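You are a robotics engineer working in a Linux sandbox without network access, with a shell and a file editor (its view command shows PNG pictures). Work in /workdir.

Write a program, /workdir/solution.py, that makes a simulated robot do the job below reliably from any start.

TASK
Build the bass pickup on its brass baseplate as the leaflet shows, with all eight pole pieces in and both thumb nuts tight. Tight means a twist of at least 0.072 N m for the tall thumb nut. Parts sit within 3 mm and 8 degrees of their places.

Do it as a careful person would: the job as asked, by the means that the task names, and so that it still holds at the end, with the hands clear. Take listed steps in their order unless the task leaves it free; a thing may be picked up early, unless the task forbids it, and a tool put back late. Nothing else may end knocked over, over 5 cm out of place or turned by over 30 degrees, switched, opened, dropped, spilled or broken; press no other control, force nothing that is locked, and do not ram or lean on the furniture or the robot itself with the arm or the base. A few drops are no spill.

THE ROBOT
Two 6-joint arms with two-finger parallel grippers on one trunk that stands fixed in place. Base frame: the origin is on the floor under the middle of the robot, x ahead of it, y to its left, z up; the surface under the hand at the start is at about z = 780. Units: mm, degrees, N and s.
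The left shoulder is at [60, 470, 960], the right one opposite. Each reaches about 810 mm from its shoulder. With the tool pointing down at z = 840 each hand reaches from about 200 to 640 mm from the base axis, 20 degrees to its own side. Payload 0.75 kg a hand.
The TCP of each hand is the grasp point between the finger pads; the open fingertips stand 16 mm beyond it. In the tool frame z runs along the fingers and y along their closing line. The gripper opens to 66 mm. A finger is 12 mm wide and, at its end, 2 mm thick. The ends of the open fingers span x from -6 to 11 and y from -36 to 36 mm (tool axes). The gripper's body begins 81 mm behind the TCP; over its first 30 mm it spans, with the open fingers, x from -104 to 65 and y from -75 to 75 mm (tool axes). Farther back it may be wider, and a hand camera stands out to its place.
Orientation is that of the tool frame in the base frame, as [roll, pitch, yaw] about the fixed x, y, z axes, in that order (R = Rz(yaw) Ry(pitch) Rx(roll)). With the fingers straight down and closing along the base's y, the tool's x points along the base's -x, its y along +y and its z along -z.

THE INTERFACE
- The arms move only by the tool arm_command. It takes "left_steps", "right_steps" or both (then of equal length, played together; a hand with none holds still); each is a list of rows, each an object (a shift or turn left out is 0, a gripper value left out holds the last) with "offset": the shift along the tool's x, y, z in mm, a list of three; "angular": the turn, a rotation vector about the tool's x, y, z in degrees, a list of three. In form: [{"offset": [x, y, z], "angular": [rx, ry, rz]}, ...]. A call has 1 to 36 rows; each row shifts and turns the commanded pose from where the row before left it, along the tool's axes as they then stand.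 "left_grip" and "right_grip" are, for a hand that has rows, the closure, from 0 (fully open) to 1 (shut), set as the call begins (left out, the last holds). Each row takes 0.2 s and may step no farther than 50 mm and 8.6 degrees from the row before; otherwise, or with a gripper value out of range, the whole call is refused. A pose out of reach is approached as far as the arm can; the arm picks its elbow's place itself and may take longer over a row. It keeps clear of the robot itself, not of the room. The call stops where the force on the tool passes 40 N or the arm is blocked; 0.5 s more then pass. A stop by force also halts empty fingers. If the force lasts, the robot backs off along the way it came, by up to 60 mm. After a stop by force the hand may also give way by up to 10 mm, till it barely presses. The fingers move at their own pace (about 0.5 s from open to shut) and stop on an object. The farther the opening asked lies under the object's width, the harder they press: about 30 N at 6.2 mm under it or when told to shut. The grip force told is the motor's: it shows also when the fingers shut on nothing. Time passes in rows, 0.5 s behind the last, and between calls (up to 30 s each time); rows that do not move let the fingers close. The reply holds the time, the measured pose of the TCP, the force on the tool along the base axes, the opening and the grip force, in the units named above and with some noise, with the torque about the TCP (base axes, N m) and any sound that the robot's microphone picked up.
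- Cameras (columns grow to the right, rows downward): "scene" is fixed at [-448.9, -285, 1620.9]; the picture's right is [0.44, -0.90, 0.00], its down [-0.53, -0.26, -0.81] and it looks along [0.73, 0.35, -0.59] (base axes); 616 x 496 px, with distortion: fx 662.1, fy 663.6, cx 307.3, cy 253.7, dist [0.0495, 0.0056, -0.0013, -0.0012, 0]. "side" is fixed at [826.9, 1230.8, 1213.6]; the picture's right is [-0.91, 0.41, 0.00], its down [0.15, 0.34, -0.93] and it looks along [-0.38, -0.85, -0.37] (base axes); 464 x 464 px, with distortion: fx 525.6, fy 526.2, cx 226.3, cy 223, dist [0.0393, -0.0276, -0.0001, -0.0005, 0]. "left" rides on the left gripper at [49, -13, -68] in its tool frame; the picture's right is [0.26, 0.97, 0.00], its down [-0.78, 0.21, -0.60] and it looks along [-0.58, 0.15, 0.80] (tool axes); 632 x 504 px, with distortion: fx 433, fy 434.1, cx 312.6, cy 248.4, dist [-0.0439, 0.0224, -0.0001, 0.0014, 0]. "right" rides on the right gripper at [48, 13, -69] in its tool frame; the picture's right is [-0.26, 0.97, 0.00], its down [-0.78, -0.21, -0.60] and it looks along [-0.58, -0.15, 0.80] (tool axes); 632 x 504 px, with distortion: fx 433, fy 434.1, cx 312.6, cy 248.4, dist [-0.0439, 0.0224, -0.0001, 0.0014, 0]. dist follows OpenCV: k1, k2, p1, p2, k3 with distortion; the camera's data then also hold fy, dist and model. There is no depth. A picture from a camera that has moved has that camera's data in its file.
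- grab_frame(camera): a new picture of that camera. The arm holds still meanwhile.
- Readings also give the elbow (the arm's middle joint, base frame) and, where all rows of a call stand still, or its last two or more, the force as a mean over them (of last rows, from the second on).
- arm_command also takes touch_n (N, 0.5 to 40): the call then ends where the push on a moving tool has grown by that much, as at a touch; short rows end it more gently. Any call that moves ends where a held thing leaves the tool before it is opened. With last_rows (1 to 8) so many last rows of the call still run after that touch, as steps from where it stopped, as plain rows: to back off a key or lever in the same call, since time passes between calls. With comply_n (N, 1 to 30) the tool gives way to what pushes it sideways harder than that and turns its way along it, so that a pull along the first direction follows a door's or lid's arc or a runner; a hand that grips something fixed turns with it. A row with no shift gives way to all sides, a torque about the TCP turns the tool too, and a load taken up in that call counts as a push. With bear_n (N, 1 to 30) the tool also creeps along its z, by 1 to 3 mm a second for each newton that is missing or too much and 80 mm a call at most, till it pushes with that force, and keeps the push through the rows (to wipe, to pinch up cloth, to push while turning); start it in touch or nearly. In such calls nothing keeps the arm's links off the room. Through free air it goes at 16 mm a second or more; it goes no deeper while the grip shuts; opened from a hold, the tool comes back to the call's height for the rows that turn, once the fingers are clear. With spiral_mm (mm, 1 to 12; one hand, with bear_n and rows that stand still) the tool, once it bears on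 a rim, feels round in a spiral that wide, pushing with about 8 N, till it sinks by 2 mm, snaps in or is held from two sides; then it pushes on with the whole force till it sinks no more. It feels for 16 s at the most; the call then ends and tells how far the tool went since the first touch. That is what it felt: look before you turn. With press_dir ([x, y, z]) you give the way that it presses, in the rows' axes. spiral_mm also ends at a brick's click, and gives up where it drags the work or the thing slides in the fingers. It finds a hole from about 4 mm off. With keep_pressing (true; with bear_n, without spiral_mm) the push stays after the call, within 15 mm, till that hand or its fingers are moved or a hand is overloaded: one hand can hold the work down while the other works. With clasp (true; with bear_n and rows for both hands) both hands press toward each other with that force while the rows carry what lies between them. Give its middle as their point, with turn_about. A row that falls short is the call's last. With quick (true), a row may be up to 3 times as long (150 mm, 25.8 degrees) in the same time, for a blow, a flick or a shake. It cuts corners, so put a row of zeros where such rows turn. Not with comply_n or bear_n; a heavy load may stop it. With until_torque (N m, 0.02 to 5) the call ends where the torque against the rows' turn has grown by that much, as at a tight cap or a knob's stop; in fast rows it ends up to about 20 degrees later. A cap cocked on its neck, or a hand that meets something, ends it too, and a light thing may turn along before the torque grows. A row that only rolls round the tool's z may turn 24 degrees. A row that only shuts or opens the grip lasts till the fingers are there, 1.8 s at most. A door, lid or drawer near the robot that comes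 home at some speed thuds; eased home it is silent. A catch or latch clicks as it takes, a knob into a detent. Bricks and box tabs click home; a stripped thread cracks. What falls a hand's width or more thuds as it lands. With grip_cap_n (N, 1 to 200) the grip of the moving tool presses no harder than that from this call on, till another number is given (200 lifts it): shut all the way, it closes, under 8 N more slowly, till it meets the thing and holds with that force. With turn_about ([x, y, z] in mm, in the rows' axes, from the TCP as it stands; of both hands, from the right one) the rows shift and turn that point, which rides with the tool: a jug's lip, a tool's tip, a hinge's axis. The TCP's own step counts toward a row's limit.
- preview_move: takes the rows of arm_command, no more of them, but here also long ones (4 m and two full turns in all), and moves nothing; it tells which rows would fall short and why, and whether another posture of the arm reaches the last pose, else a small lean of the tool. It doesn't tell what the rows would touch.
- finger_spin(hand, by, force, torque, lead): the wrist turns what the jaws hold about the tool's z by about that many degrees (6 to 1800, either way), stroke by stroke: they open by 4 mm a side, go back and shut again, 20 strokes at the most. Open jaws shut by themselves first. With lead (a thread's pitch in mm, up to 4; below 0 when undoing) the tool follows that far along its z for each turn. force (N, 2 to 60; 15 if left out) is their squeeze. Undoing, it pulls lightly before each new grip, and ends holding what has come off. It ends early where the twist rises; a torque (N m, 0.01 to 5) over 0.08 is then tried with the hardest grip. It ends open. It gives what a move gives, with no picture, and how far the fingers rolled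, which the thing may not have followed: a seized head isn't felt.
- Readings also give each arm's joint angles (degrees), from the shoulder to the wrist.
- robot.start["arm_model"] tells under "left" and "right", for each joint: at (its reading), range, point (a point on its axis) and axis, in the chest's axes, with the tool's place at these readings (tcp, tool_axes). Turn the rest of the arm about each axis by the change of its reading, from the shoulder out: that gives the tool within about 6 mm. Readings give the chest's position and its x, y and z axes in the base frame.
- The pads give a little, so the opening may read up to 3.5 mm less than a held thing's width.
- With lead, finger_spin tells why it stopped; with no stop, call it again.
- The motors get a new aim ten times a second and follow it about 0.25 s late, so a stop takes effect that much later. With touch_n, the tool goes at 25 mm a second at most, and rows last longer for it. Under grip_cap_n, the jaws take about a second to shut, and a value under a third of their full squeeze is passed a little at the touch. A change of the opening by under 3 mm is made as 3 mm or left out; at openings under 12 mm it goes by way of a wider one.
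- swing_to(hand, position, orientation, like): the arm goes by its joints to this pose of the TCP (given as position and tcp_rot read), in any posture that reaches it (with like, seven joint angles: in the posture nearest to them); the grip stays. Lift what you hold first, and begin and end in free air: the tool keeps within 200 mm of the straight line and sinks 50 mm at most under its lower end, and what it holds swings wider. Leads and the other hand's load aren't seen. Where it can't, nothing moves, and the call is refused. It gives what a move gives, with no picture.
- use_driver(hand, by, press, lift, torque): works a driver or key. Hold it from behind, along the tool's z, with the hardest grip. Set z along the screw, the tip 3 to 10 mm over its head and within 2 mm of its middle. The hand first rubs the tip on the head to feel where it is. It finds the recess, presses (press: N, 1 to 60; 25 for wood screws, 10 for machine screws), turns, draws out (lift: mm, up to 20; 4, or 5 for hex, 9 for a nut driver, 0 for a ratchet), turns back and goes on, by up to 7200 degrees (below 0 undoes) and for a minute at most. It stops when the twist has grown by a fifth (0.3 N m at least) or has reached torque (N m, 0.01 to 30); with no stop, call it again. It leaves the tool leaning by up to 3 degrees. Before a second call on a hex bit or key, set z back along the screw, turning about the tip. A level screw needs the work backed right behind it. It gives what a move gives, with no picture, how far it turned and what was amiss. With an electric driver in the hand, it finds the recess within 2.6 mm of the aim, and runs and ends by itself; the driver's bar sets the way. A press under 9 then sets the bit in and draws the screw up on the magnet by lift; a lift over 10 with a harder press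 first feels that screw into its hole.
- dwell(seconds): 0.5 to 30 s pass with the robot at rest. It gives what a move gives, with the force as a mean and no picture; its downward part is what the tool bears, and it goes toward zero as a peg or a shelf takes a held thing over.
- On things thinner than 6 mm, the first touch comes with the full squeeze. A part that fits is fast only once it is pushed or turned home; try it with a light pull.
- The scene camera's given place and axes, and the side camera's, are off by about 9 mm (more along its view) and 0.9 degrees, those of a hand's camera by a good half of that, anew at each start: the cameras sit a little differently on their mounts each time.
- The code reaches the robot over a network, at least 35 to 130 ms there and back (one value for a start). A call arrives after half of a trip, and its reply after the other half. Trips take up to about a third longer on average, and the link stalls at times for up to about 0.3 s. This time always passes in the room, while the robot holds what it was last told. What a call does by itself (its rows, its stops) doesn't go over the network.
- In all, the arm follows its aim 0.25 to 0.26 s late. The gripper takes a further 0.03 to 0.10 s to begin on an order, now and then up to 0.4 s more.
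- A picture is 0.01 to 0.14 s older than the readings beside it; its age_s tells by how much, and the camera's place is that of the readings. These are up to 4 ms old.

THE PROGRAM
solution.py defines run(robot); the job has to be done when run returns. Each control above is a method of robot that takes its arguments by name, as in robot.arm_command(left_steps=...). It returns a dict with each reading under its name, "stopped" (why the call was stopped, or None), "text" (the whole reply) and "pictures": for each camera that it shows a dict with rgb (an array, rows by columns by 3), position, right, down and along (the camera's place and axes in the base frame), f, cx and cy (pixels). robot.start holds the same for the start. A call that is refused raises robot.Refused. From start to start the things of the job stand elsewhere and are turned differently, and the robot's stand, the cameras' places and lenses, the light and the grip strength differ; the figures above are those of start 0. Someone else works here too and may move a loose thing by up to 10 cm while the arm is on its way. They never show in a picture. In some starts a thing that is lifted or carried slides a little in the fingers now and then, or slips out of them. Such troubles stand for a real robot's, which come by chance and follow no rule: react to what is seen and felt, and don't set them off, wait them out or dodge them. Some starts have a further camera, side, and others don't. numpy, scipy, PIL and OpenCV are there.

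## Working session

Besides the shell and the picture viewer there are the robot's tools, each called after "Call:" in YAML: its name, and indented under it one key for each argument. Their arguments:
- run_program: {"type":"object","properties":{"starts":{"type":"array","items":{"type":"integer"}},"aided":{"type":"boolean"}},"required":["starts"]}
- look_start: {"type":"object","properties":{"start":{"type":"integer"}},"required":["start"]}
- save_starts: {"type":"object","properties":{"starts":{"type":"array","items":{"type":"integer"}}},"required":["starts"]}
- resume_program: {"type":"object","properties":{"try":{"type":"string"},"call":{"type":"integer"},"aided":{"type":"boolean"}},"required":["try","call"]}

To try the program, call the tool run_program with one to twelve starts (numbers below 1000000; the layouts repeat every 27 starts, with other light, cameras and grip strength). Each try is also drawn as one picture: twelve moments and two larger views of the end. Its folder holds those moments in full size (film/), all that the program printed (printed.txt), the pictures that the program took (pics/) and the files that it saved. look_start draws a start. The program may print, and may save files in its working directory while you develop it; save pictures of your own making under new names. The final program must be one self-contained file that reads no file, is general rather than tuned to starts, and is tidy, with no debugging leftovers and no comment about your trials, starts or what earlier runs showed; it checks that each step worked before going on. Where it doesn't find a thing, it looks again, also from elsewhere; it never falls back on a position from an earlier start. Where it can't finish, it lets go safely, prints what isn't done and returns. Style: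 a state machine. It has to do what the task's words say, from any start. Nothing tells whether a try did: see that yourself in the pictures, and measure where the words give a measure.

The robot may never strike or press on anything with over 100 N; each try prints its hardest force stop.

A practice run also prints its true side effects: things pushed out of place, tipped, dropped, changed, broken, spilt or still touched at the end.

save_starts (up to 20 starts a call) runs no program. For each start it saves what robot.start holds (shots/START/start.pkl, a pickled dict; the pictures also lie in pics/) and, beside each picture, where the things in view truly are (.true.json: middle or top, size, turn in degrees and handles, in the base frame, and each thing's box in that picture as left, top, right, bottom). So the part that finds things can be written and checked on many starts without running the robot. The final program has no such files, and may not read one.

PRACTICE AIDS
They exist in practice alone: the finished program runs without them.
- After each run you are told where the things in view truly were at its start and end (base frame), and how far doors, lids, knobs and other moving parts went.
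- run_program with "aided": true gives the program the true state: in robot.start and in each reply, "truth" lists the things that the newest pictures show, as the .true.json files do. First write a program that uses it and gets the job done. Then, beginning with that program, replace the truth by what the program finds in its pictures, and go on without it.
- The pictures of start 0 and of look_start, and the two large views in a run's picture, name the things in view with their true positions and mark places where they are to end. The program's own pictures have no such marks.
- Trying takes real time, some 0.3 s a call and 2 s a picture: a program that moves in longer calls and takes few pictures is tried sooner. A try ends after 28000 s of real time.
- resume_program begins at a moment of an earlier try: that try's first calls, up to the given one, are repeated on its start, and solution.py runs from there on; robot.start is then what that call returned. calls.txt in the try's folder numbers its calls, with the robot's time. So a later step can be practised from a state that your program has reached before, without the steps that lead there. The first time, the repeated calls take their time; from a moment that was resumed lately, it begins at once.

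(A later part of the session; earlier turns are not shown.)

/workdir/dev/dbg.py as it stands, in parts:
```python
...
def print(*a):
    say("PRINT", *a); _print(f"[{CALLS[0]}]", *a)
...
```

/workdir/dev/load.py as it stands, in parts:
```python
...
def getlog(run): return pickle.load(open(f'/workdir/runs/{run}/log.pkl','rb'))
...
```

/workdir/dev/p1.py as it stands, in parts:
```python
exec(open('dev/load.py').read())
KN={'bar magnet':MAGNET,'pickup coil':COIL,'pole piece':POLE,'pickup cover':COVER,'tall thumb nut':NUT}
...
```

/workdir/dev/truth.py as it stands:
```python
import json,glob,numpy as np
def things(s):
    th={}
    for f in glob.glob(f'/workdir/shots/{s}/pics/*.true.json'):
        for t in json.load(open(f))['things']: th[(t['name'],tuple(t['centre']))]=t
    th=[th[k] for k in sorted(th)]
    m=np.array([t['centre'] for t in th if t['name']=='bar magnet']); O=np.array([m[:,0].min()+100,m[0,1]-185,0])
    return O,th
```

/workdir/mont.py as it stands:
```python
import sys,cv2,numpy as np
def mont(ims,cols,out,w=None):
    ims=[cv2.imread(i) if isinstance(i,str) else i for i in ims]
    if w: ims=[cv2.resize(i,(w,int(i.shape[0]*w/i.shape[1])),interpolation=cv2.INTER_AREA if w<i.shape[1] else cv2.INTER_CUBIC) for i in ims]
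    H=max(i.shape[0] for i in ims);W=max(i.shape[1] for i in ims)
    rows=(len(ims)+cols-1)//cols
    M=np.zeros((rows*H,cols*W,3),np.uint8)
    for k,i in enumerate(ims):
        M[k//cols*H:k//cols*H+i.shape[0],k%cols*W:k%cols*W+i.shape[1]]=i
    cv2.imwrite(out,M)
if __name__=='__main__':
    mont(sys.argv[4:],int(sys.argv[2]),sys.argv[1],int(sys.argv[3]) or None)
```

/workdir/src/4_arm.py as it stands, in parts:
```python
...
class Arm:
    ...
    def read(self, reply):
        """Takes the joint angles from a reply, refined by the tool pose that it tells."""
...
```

```bash
cd /workdir; cat > dev/tr.py <<'EOF'
exec(open('dev/load.py').read())
# truth near the plate at given calls: run call call ...
run=sys.argv[1].replace('s','_start'); O,_=things(int(run.split('start')[1])%27 if int(run.split('start')[1])>39 else int(run.split('start')[1]))
TR=[e for e in getlog(run) if e[0]=='truth']
for c in map(int,sys.argv[2:]):
    e=min(TR,key=lambda e:abs(e[1]-c)); print(e[1],*['%s%s y%.0f t%.0f |'%(t['name'].split()[-1][:3]+t['name'][:2],(np.array(t['centre'])-O).astype(int).tolist(),t['yaw'],t['tilt']) for t in e[2] if abs(t['centre'][0]-O[0])<45 and abs(t['centre'][1]-O[1])<85])
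EOF
python dev/tr.py 015s19 130 216 250 300 350 409 674 800 1000 1300
```

```text
130 magba[-10, 0, 798] y-90 t0 | magba[12, 1, 800] y-91 t1 | baspi[0, 0, 800] y-90 t0 |
216 magba[-11, 0, 798] y-90 t0 | coipi[-11, 0, 808] y-90 t0 | magba[11, 1, 800] y-90 t13 | coipi[13, 0, 810] y-90 t12 | baspi[1, 0, 800] y-90 t0 |
253 magba[-11, 0, 798] y-90 t0 | coipi[-11, 0, 808] y-90 t0 | magba[11, 1, 800] y-90 t13 | baspi[1, 0, 800] y-90 t0 |
299 magba[-11, 0, 798] y-90 t0 | coipi[-11, 0, 808] y-90 t0 | magba[11, 1, 800] y-90 t13 | coipi[13, 0, 810] y90 t12 | piepo[-12, 28, 812] y69 t0 | boapi[-19, 0, 789] y-90 t0 |
349 magba[-11, 0, 798] y-90 t0 | coipi[-11, 1, 808] y-90 t0 | magba[11, 1, 800] y-90 t13 | coipi[13, 0, 810] y90 t12 | piepo[-11, 10, 812] y174 t0 | piepo[-11, 30, 812] y73 t0 | piepo[-11, -9, 812] y-123 t0 | baspi[1, 0, 800] y-90 t0 |
409 magba[-11, 0, 798] y-90 t0 | coipi[-10, 1, 808] y-90 t0 | magba[12, 1, 800] y-90 t12 | coipi[13, 0, 810] y90 t12 | piepo[14, -9, 813] y-12 t12 | piepo[-11, 10, 812] y172 t0 | piepo[-11, 30, 812] y73 t0 | piepo[-10, -28, 812] y-101 t0 | piepo[-11, -9, 812] y-123 t0 | baspi[1, 1, 800] y-90 t0 |
674 magba[-12, 0, 798] y-90 t0 | coipi[-12, 1, 808] y-90 t0 | magba[7, 2, 801] y-90 t12 | coipi[12, 1, 810] y90 t12 | piepo[13, -8, 813] y-15 t12 | piepo[14, -27, 813] y-164 t168 | piepo[-12, 11, 812] y171 t0 | piepo[-12, 30, 812] y73 t0 | piepo[-12, -27, 812] y-102 t0 | piepo[-12, -8, 812] y-123 t0 | baspi[0, 1, 800] y-90 t0 |
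809 magba[-12, 0, 798] y-90 t0 | coipi[-12, 1, 809] y-90 t4 | magba[5, 1, 801] y-90 t41 | coipi[15, 0, 811] y90 t41 | piepo[15, -9, 810] y-25 t42 | piepo[19, -8, 830] y24 t2 | piepo[15, -28, 811] y-160 t139 | piepo[-12, 11, 812] y171 t0 | piepo[-12, 30, 812] y73 t0 | piepo[-12, -27, 812] y-102 t0 | piepo[-12, -8, 812] y-123 t0 | baspi[0, 1, 800] y-90 t0 |
1003 magba[-12, 0, 798] y-90 t0 | coipi[-12, 1, 808] y-89 t0 | magba[12, 0, 798] y-90 t0 | coipi[12, 1, 808] y90 t0 | piepo[12, -10, 857] y103 t3 | piepo[4, 27, 820] y128 t91 | piepo[12, -28, 812] y-165 t180 | piepo[-12, 11, 812] y172 t0 | piepo[-12, 30, 812] y79 t0 | piepo[-11, -28, 812] y-102 t0 | piepo[-11, -8, 812] y-123 t0 | baspi[0, 1, 800] y-90 t0 |
1300 magba[-11, 0, 798] y-90 t0 | coipi[-11, 1, 808] y-90 t0 | magba[12, 0, 798] y-90 t0 | coipi[12, 0, 808] y90 t0 | piepo[12, -9, 812] y25 t180 | piepo[12, 29, 812] y145 t0 | piepo[12, -28, 812] y-164 t180 | piepo[-11, 11, 812] y171 t0 | piepo[-11, 30, 812] y79 t0 | piepo[-11, -28, 812] y-102 t0 | piepo[-11, -8, 812] y-123 t0 | baspi[1, 1, 800] y-90 t0 |
```

```bash
cd /workdir; ls; wc -l src/*
```

```text
__pycache__
build.sh
dev
mont.py
pics
resume.py
runs
shots
solution.py
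src
start0
tab.py
v
    89 src/1_geom.py
   247 src/2_shapes.py
   224 src/3_vision.py
   335 src/4_arm.py
   146 src/5_room.py
   376 src/6_parts.py
   197 src/7_plan.py
   462 src/8_job.py
  2076 total
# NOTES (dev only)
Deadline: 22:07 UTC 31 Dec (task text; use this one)
```

```bash
cd /workdir; cat src/8_job.py
```

```text
# ---------------------------------------------------------------- the job

STAND_OFF, EMPTY_GAP, MOST_FAILURES, MOST_ROUNDS = 16.0, 3.0, 12, 80

# A nut needs at least so many degrees to come down. The torque read for tight includes the wrist's own friction.
LEAST_TURN, SNUG_TORQUE, TIGHT_TORQUE = 1900, 0.1, 0.2

# Ways in which a part may have slipped in the fingers, and those by which a makeshift hold may have righted it.
SLIPS = np.vstack([STILL, np.outer([-30, -15, 15, 30], np.eye(6)[4]), np.outer([-6, 6], np.eye(6)[0]), np.outer([4, 8], np.eye(6)[2])])
SWIVELS = np.vstack([np.outer([-60, -45, -30, -15, 15, 30, 45, 60], np.eye(6)[k]) for k in (3, 5)])


class Job:
    """The state machine. Each state is a method that returns the next state, or None at the end."""

    def __init__(self, robot):
        self.robot, self.rng = robot, np.random.default_rng(1)
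        origin, _ = find_bench([View(robot.start["pictures"][name]) for name in ("scene", "left", "right")])
        self.origin = origin  #dev
        self.arms = [Arm(robot, hand, origin) for hand in ("left", "right")]
        self.furniture = FURNITURE.hulls + [box(-700, 195 - origin[0], -900, 900, 700, 840)]
        self.arm, self.parts, self.transfer, self.held, self.aimed = None, [], None, None, None
        self.nut, self.strokes = None, None
        self.surveyed, self.lost_at, self.failures, self.rounds = False, None, 0, 0

    def run(self):
        state = self.survey
        while state:
            try:
                note("state", self, state)  #dev
                state = state()
            except (Setback, self.robot.Refused) as trouble:
                print(f"setback in {state.__name__}: {trouble}")
                self.failures += 1
                state = self.recover if self.failures <= MOST_FAILURES else self.leave if self.failures < MOST_FAILURES + 4 else None
        self.report()

    def report(self):
        undone = [f"{n} x {kind.name} not fitted" for kind in ORDER
                  if (n := len(kind.seats) - sum(part.kind is kind and part.seat is not None for part in self.parts))]
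        undone += ["a thumb nut not tight" for _ in self.slack_nuts()]
        print("Not done: " + ", ".join(undone) if undone else "The pickup is built and both thumb nuts are tight.")

    # What is known.

    def room(self, without=None):
        return Room(self.furniture + BENCH.hulls + [hull for part in self.others(without) for hull in part.hulls()])

    def others(self, part):
        return [other for other in self.parts if other is not part]

    def missing(self):
        return {kind: len(kind.seats) - sum(part.kind is kind for part in self.parts) for kind in ORDER}

    def slack_nuts(self):
        return [part for part in self.parts if part.kind is NUT and part.seat is not None and not part.tight]

    def lose(self, part, place):
        """Strikes a part off; it has to be looked for."""
        print(f"a {part.kind.name} is not where it should be")
        self.parts, self.lost_at, self.failures = self.others(part), place, self.failures + 1
        return self.search

    # Getting about and looking.

    def travel(self, arm, q, **options):
        if self.arm not in (arm, None):
            self.park(self.arm)
        self.arm, cloud, carried = arm, hand_balls(max(arm.gap, options.get("gap", 0))), None
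        if self.held is not None:
            carried = self.transfer.part
            cloud = np.vstack([cloud, moved(self.held, carried.kind.balls)])
        if not within_limits(q, -2):
            raise Setback(f"the {arm.hand} arm cannot reach its goal")
        arm.take_aim()
        arm.follow(self.room(carried).route(arm, q, cloud, self.rng), **options)

    def park(self, arm):
        self.travel(arm, np.r_[backward(pose(DOWN, (210, 0, 150)))[:5], np.clip(arm.q[5], -160, 160)])
        self.arm = None

    def look(self):
        """Takes a picture, and learns from it where the arm is and whether the board has slid."""
        arm, view = self.arm, self.arm.picture()
        if self.held is not None:
            self.transfer.part.T = arm.tool() @ self.held
        others = occluders(self.parts)
        sighting = arm.locate(view, BENCH, others, 0.5 * self.surveyed)
        if self.surveyed and view.share < 0.75:
            wide = copy.copy(view)
            if arm.locate(wide, BENCH, others, 7) and wide.share > max(view.share + 0.15, 0.75):
                self.slide(planar(wide.T @ inverse(arm.cameras(view.q, arm.errors))))
                sighting = arm.locate(view, BENCH, others, 0.5)
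        arm.learn(view, sighting)
        return view

    def slide(self, motion):
        note("slide", difference(np.eye(4), motion))  #dev
        self.furniture = [Hull(carry(motion, hull.corners)) for hull in self.furniture]
        for arm in self.arms:
            arm.slide(motion)
        for part in self.parts:
            if not inside(BOARD, part.centre):
                part.T = motion @ part.T

    def tour(self, region, distance):
        """Pictures of a region from several sides."""
        stops, views = viewpoints(self.arms, self.room(), region, distance, self.rng), []
        for arm in sorted(self.arms, key=lambda a: a is not self.arm):
            left = [q for who, q in stops if who is arm]
            while left:
                if arm.sightings:
                    k = np.argmin([np.abs(q - arm.q).max() for q in left])
                else:
                    k = np.argmax([len(arm.foresee(q).trace(BENCH, np.eye(4))) for q in left])
                self.travel(arm, left.pop(k), gap=FULL_GAP)
                views.append(self.look())
        return views

    def take_stock(self, views, region):
        """Finds the loose parts in a region anew. The longer things have gone wrong, the less proof it asks."""
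        known = [part for part in self.parts if part.seat is None and inside(region, part.centre)]
        self.parts = [part for part in self.parts if part not in known]
        self.parts += find_parts(views, self.missing(), region, self.parts, known, min(0.02 * self.failures, 0.15))
        note("stock", self)  #dev

    def find_again(self, part):
        """The pose of a loose part in a close view, or None if it is no longer about there."""
        found = find_parts([self.look()], {part.kind: 1}, around(part.centre, 15), self.others(part), [part])
        note("seen", part, found)  #dev
        return part.kind.nearest(found[0].T, part.T) if found else None

    def is_seated(self, part, views):
        """Whether pictures show a part in its seat. If they show it at all, its pose is taken from them."""
        kind, T = part.kind, fit_seated(views, part, self.others(part))
        if T is None:
            return None
        part.T, seat = T, shift(z=-THREAD * part.tight) @ kind.seats[part.seat]
        off = difference(kind.nearest(seat, T) @ shift(*kind.middle), T @ shift(*kind.middle))
        return np.linalg.norm(off[:3]) < 2.7 and np.linalg.norm(off[3:]) < 6

    # Handling a part.

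    def measure_held(self):
        """Looks at the part in the fingers and learns how it sits there."""
        part = self.transfer.part
        if self.arm.gap < EMPTY_GAP:
            raise Setback(f"the {part.kind.name} is not in the fingers")
        view = self.look()
        hand, others = view.T @ inverse(view.mount), occluders(self.others(part)) + [(BENCH, np.eye(4))]

        def fit(held, shifts, turns, reaches):
            return fit_pose([view], part.kind.shape, hand @ held, spread(hand, shifts, turns), reaches, others,
                            pivot=carry(hand, PINCH[None])[0], margin=1.2)

        best = firm = fit(self.held, [0.5, 0.3, 0.5], [0.5, 0.4, 0.5], (5, 3, 2))
        if firm.share < 0.85:
            swivel = 8 if self.transfer.makeshift else 0.7
            starts = [nudge(shift(*PINCH), step) @ shift(*-PINCH) @ self.held for step in (SLIPS, SWIVELS)[:1 + self.transfer.makeshift]
                      for step in step]
            starts += [self.held @ pose(ON_HEAD, 2 * NUT.middle)] * (part.kind is NUT)
            fits = [fit(held, [3, 0.3 + swivel / 4, 3], [swivel, 8, swivel], (14, 9, 5, 3, 2)) for held in starts]
            best = max([firm] + [f for f in fits if f.share > 0.55], key=lambda f: f.merit + (3 + 0.1 * f.seen) * (f is firm))
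        note("held", part.kind.name + " slid" * (best is not firm), self.held, best, hand, self.arm)  #dev
        self.held = inverse(hand) @ best.T
        return view

    def height(self):
        """How far the held part is above its target."""
        kind = self.transfer.part.kind
        return kind.centre(self.arm.tool() @ self.held)[2] - kind.centre(self.aimed)[2]

    def keys(self):
        """The points of the held part that have to meet the seat, in the tool's frame."""
        return carry(self.held @ inverse(self.aimed) @ self.transfer.target, self.transfer.part.kind.keys)

    def lower(self, height):
        """Lowers the held part to a height, or until something holds it up."""
        start, sent, pushed = self.height(), 0, 0
        for _ in range(40):
            if self.height() < height + 0.7 or pushed > 3.5:
                break
            step = np.clip(0.7 * (self.height() - height), 1.5, min(6.5 - pushed, 6))
            sent -= self.arm.advance(shift(z=self.height() - step) @ self.aimed @ inverse(self.held), -Z, self.keys())[2]
            pushed = sent - (start - self.height())
            note("miss", f"down {self.height():.1f}", difference(self.arm.tool() @ self.held, self.aimed), self.arm)  #dev
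        if pushed > 2:
            self.arm.glide([(pushed - 1) * Z])

    def aim_at_hole(self, view):
        """Shifts a pole piece's target to where the hole of its coil is seen."""
        coil = next(part for part in self.parts if part.kind is COIL and part.seat == self.transfer.seat // len(HOLES))
        fit = fit_part([view], COIL, coil.T, self.others(coil), (5, 3, 2), [0.5, 0.5, 0.1], [0.05, 0.05, 0.5])
        holes = carry(fit.T if fit.share > 0.6 else coil.T, np.outer(HOLES, X))
        offsets = (holes - self.transfer.target[:3, 3]) * [1, 1, 0]
        motion = shift(*offsets[np.linalg.norm(offsets, axis=1).argmin()])
        note("hole", motion[:2, 3], f"{fit.share:.2f}/{fit.seen}")  #dev
        self.aimed, self.transfer.target = motion @ self.aimed, motion @ self.transfer.target

    # The states.

    def survey(self):
        """Calibrates both arms and finds the parts."""
        for arm in self.arms:
            rises = arm.q - np.outer(np.arange(40), np.eye(6)[1])
            arm.take_aim()
            arm.follow(rises[:2 + np.argmax(arm.tool(rises)[:, 2, 3] > 1100)])
        self.arm = None
        self.park(self.arms[1])
        views = self.tour(ZONE, 270)
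        if min(len(arm.sightings) for arm in self.arms) < 3:
            raise Setback("the work board is not recognised")
        for arm in self.arms:
            arm.find_fingers([view for view in views if view.arm is arm])
        for view in views:
            view.arm.locate(view, BENCH, occluders([]))
        note("keep", "survey", [slim(v) for v in views])  #dev
        self.surveyed = True
        self.take_stock(views, ZONE)
        return self.search if any(self.missing().values()) else self.choose

    def search(self):
        """Looks for missing parts: near the place where one was lost, then all over the bench."""
        regions = [(ZONE, self.rng.uniform(210, 270))]
        if self.lost_at is not None:
            regions.insert(0, (around(np.clip(self.lost_at[:2], ZONE[::2], ZONE[1::2]), 110), 220))
        self.lost_at = None
        for region, distance in regions:
            self.take_stock(self.tour(region, distance), region)
            if not any(self.missing().values()):
                break
        return self.choose

    def choose(self):
        """Picks the next step of the leaflet."""
        self.rounds += 1
        if self.failures > MOST_FAILURES or self.rounds > MOST_ROUNDS:
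            return self.leave
        if self.slack_nuts():
            return self.align
        kind = next((kind for kind in ORDER if free_seats(kind, self.parts)), None)
        if kind is None:
            return self.review
        if any(part.kind is kind and part.seat is None for part in self.parts):
            self.transfer = plan_take(kind, self.parts, self.room, self.arms, self.arm, self.rng, 1.5 * min(self.failures, 4))
            if self.transfer:
                return self.approach
        print(f"no {kind.name} is within reach")
        self.failures += 3
        return self.search

    def approach(self):
        """Hovers over the chosen part and has a close look at it."""
        part, arm, take = self.transfer.part, self.transfer.arm, self.transfer.take
        self.travel(arm, arm.joints(take.tool @ shift(z=-HOVER)), gap=take.opening)
        expected, T = part.T, self.find_again(part)
        if T is None:
            return self.lose(part, part.centre)
        part.T, take.tool = T, T @ inverse(expected) @ take.tool
        off = difference(expected, T)
        return self.take if np.linalg.norm(off[:3]) < 4 and np.linalg.norm(off[3:]) < 8 else self.choose

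    def take(self):
        part, arm, take = self.transfer.part, self.arm, self.transfer.take
        way = take.tool[:3, 2]
        arm.home(take.tool @ shift(z=-STAND_OFF), way, 0.5 + (take.opening - take.width) / 10, -part.centre * [1, 0.1, 0], tries=3)
        for back in (10, 5, 2, 0):
            arm.advance(take.tool @ shift(z=-back), way)
        note("miss", "take", difference(arm.tool() @ shift(*PINCH), take.tool @ shift(*PINCH)), arm)  #dev
        slip = difference(shift(*PINCH), inverse(arm.tool()) @ take.tool @ shift(*PINCH)) * [1, 0, 1, 0, 1, 0]
        self.held = nudge(shift(*PINCH), slip) @ shift(*-PINCH) @ inverse(take.tool) @ part.T
        arm.grip(0)
        arm.rise(HOVER)
        self.measure_held()
        return self.carry

    def carry(self):
        """Brings the held part over its seat, or over a free place from which it can be taken better."""
        transfer, arm = self.transfer, self.arm
        if not plan_put(transfer, self.held, arm.gap + 1, self.parts, self.room(transfer.part), self.rng):
            raise Setback(f"there is no place for the {transfer.part.kind.name}")
        note("put", transfer)  #dev
        self.aimed = transfer.put.tool @ self.held
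        self.travel(arm, arm.joints(shift(z=HOVER) @ transfer.put.tool), pace=30)
        view = self.measure_held()
        off = difference(transfer.put.tool, self.aimed @ inverse(self.held))
        if np.linalg.norm(off[:3]) > 3 or np.linalg.norm(off[3:]) > 5:
            self.failures += 0.5
            return self.carry if self.failures <= MOST_FAILURES else self.leave
        if transfer.seat is None:
            return self.set_down
        if transfer.part.kind is POLE:
            self.aim_at_hole(view)
        return self.insert

    def set_down(self):
        drop = self.transfer.put.drop
        self.arm.home(shift(z=drop + 5) @ self.aimed @ inverse(self.held), -Z, 2, X, tries=1)
        self.lower(drop)
        return self.release

    def insert(self):
        """Lowers the held part into its seat, feeling for it where it is held up."""
        kind, arm, drop = self.transfer.part.kind, self.arm, self.transfer.put.drop
        for attempt in range(3):
            arm.home(shift(z=kind.entry + 2.5) @ self.aimed @ inverse(self.held), -Z, 0.6, self.aimed[:3, 3] * [1, 1, 0], self.keys())
            self.lower(drop)
            enough, before = max(kind.guided, drop + 1) + 0.6 * attempt, np.inf
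            while enough < self.height() < before - 2:
                before = self.height()
                arm.feel(2.5 + attempt / 2)
                self.measure_held()
                note("miss", f"felt {self.height():.1f}", difference(self.arm.tool() @ self.held, self.aimed), self.arm)  #dev
            if self.height() <= enough:
                return self.release
            arm.rise(kind.entry + 25 - self.height())
            self.measure_held()
        raise Setback(f"the {kind.name} does not go in")

    def release(self):
        transfer, arm = self.transfer, self.arm
        if arm.gap < EMPTY_GAP:
            raise Setback(f"the {transfer.part.kind.name} is not in the fingers")
        arm.grip(transfer.put.opening)
        self.held, transfer.part.T, transfer.part.seat = None, transfer.target, transfer.seat
        arm.rise(HOVER, -arm.tool()[:3, 2])
        return self.inspect

    def inspect(self):
        """Checks where the part has ended up."""
        part = self.transfer.part
        if part.seat is None:
            T = self.find_again(part)
            if T is None:
                return self.lose(part, part.centre)
            part.T = T
            return self.choose
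        seated = self.is_seated(part, [self.look()]) or self.is_seated(part, self.tour(around(part.centre, 25), 170))
        if seated is None:
            return self.lose(part, part.centre)
        if not seated:
            print(f"the {part.kind.name} does not sit right")
            part.seat = None
        self.failures = 0 if seated else self.failures + 1
        return self.choose

    def align(self):
        """Sets the open fingers round a slack nut."""
        self.nut = self.slack_nuts()[0]
        self.strokes = plan_strokes(self.nut, self.room(self.nut), self.arms, self.arm)
        if self.strokes is None:
            raise Setback("no arm can get at the thumb nut")
        arm, middle, span = self.strokes
        note("strokes", arm.hand, span, "lean %.0f" % angle(middle[:3, 2], -Z), carry(middle, PINCH[None])[0])  #dev
        self.travel(arm, arm.joints(shift(z=HOVER) @ middle), gap=NUT_OPEN)
        self.look()
        arm.home(shift(z=14) @ middle, -Z, 0.8, middle[:3, 3] * Y, tries=3)
        for height in (9, 5, 2, 0):
            arm.advance(shift(z=height) @ middle, -Z)
        return self.tighten if self.nut.snug else self.run_down

    def rolled(self):
        """How far the hand is into its stroke, in degrees."""
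        arm, middle, span = self.strokes
        return span / 2 + difference(np.eye(4), inverse(middle) @ arm.tool())[5]

    def run_down(self):
        """Runs the nut down its stud in strokes of the wrist, until the twist rises."""
        (arm, middle, span), nut, offset = self.strokes, self.nut, np.zeros(6)
        for stroke in range(int(3600 / span)):
            goal = np.r_[arm.joints(middle)[:5], backward(arm.aim)[5]]
            arm.roll(-self.rolled(), 23.9, NUT_OPEN, [forward(goal - lag(goal, STILL) + offset)])
            if stroke % 6 == 5:
                self.look()
            off = np.linalg.norm(arm.misses(middle, AXLE[None]))
            note("stroke", self)  #dev
            if off > 4:
                raise Setback("the hand has strayed from the thumb nut")
            if off > 1.3:
                offset[:5] += 0.4 * (arm.joints(middle) - arm.q)[:5]
            nut.snug = not arm.roll(span - 0.6, 23.9, NUT_HELD, until_torque=SNUG_TORQUE)
            nut.turned += self.rolled()
            if nut.snug:
                nut.T = shift(z=-THREAD) @ NUT.seats[nut.seat]
                return self.let_go
        print("the thumb nut turns without getting tight")
        nut.snug = True
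        return self.let_go

    def tighten(self):
        """Twists the nut in small steps with the hardest grip, until the wrist has twice felt enough torque."""
        (arm, _, span), nut, twists = self.strokes, self.nut, [0, 0]
        for _ in range(3):
            arm.roll(-self.rolled(), 12, NUT_OPEN)
            arm.grip(0)
            for _ in range(int(span / 4)):
                twists.append(arm.twist(4))
                note("stroke", self, twists[-1])  #dev
                if sorted(twists)[-2] > TIGHT_TORQUE:
                    break
            nut.turned += self.rolled()
            if not SNUG_TORQUE < sorted(twists)[-2] <= TIGHT_TORQUE:
                break
        nut.snug = nut.tight = sorted(twists)[-2] > TIGHT_TORQUE and nut.turned > LEAST_TURN
        note("tight", nut.tight, nut.turned)  #dev
        self.failures = 0 if nut.tight else self.failures + 1
        return self.let_go

    def let_go(self):
        self.arm.play([STILL], NUT_OPEN)
        self.arm.rise(HOVER)
        return self.choose

    def review(self):
        """A last look at all that can still be seen."""
        views = self.tour(around(np.zeros(2), 70), 190)
        for part in self.parts:
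            if part.kind in (POLE, COVER, NUT) and part.seat is not None and not self.is_seated(part, views):
                print(f"a {part.kind.name} is not seen in its seat")
        return self.leave

    def recover(self):
        """Gets the hand clear after a setback. A part that is still held will be put down and taken anew."""
        arm = self.arm
        if not self.surveyed:
            return self.survey
        if arm is None:
            return self.choose
        dropped = self.held is not None and arm.gap < EMPTY_GAP
        if dropped or self.held is None:
            self.held = None
            arm.grip(arm.gap + 5)
        height = carry(arm.tool(), PINCH[None])[0, 2]
        if height < 855:
            arm.rise(860 - height)
        if dropped:
            return self.lose(self.transfer.part, arm.tool()[:3, 3])
        if self.held is None:
            return self.choose
        self.transfer.seat = self.transfer.target = None
        self.measure_held()
        return self.carry

    def leave(self):
        """Sets down what is still held and takes the hand away."""
        arm = self.arm
        if self.held is not None:
            self.aimed = self.transfer.target = arm.tool() @ self.held
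            arm.engage(arm.tool(), -Z, X)
            self.lower(TABLE_Z - self.aimed[2, 3])
            self.held = None
            arm.grip(arm.gap + 8)
            arm.rise(HOVER)
        if arm is not None:
            self.park(arm)
        return None


def run(robot):
    Job(robot).run()
```

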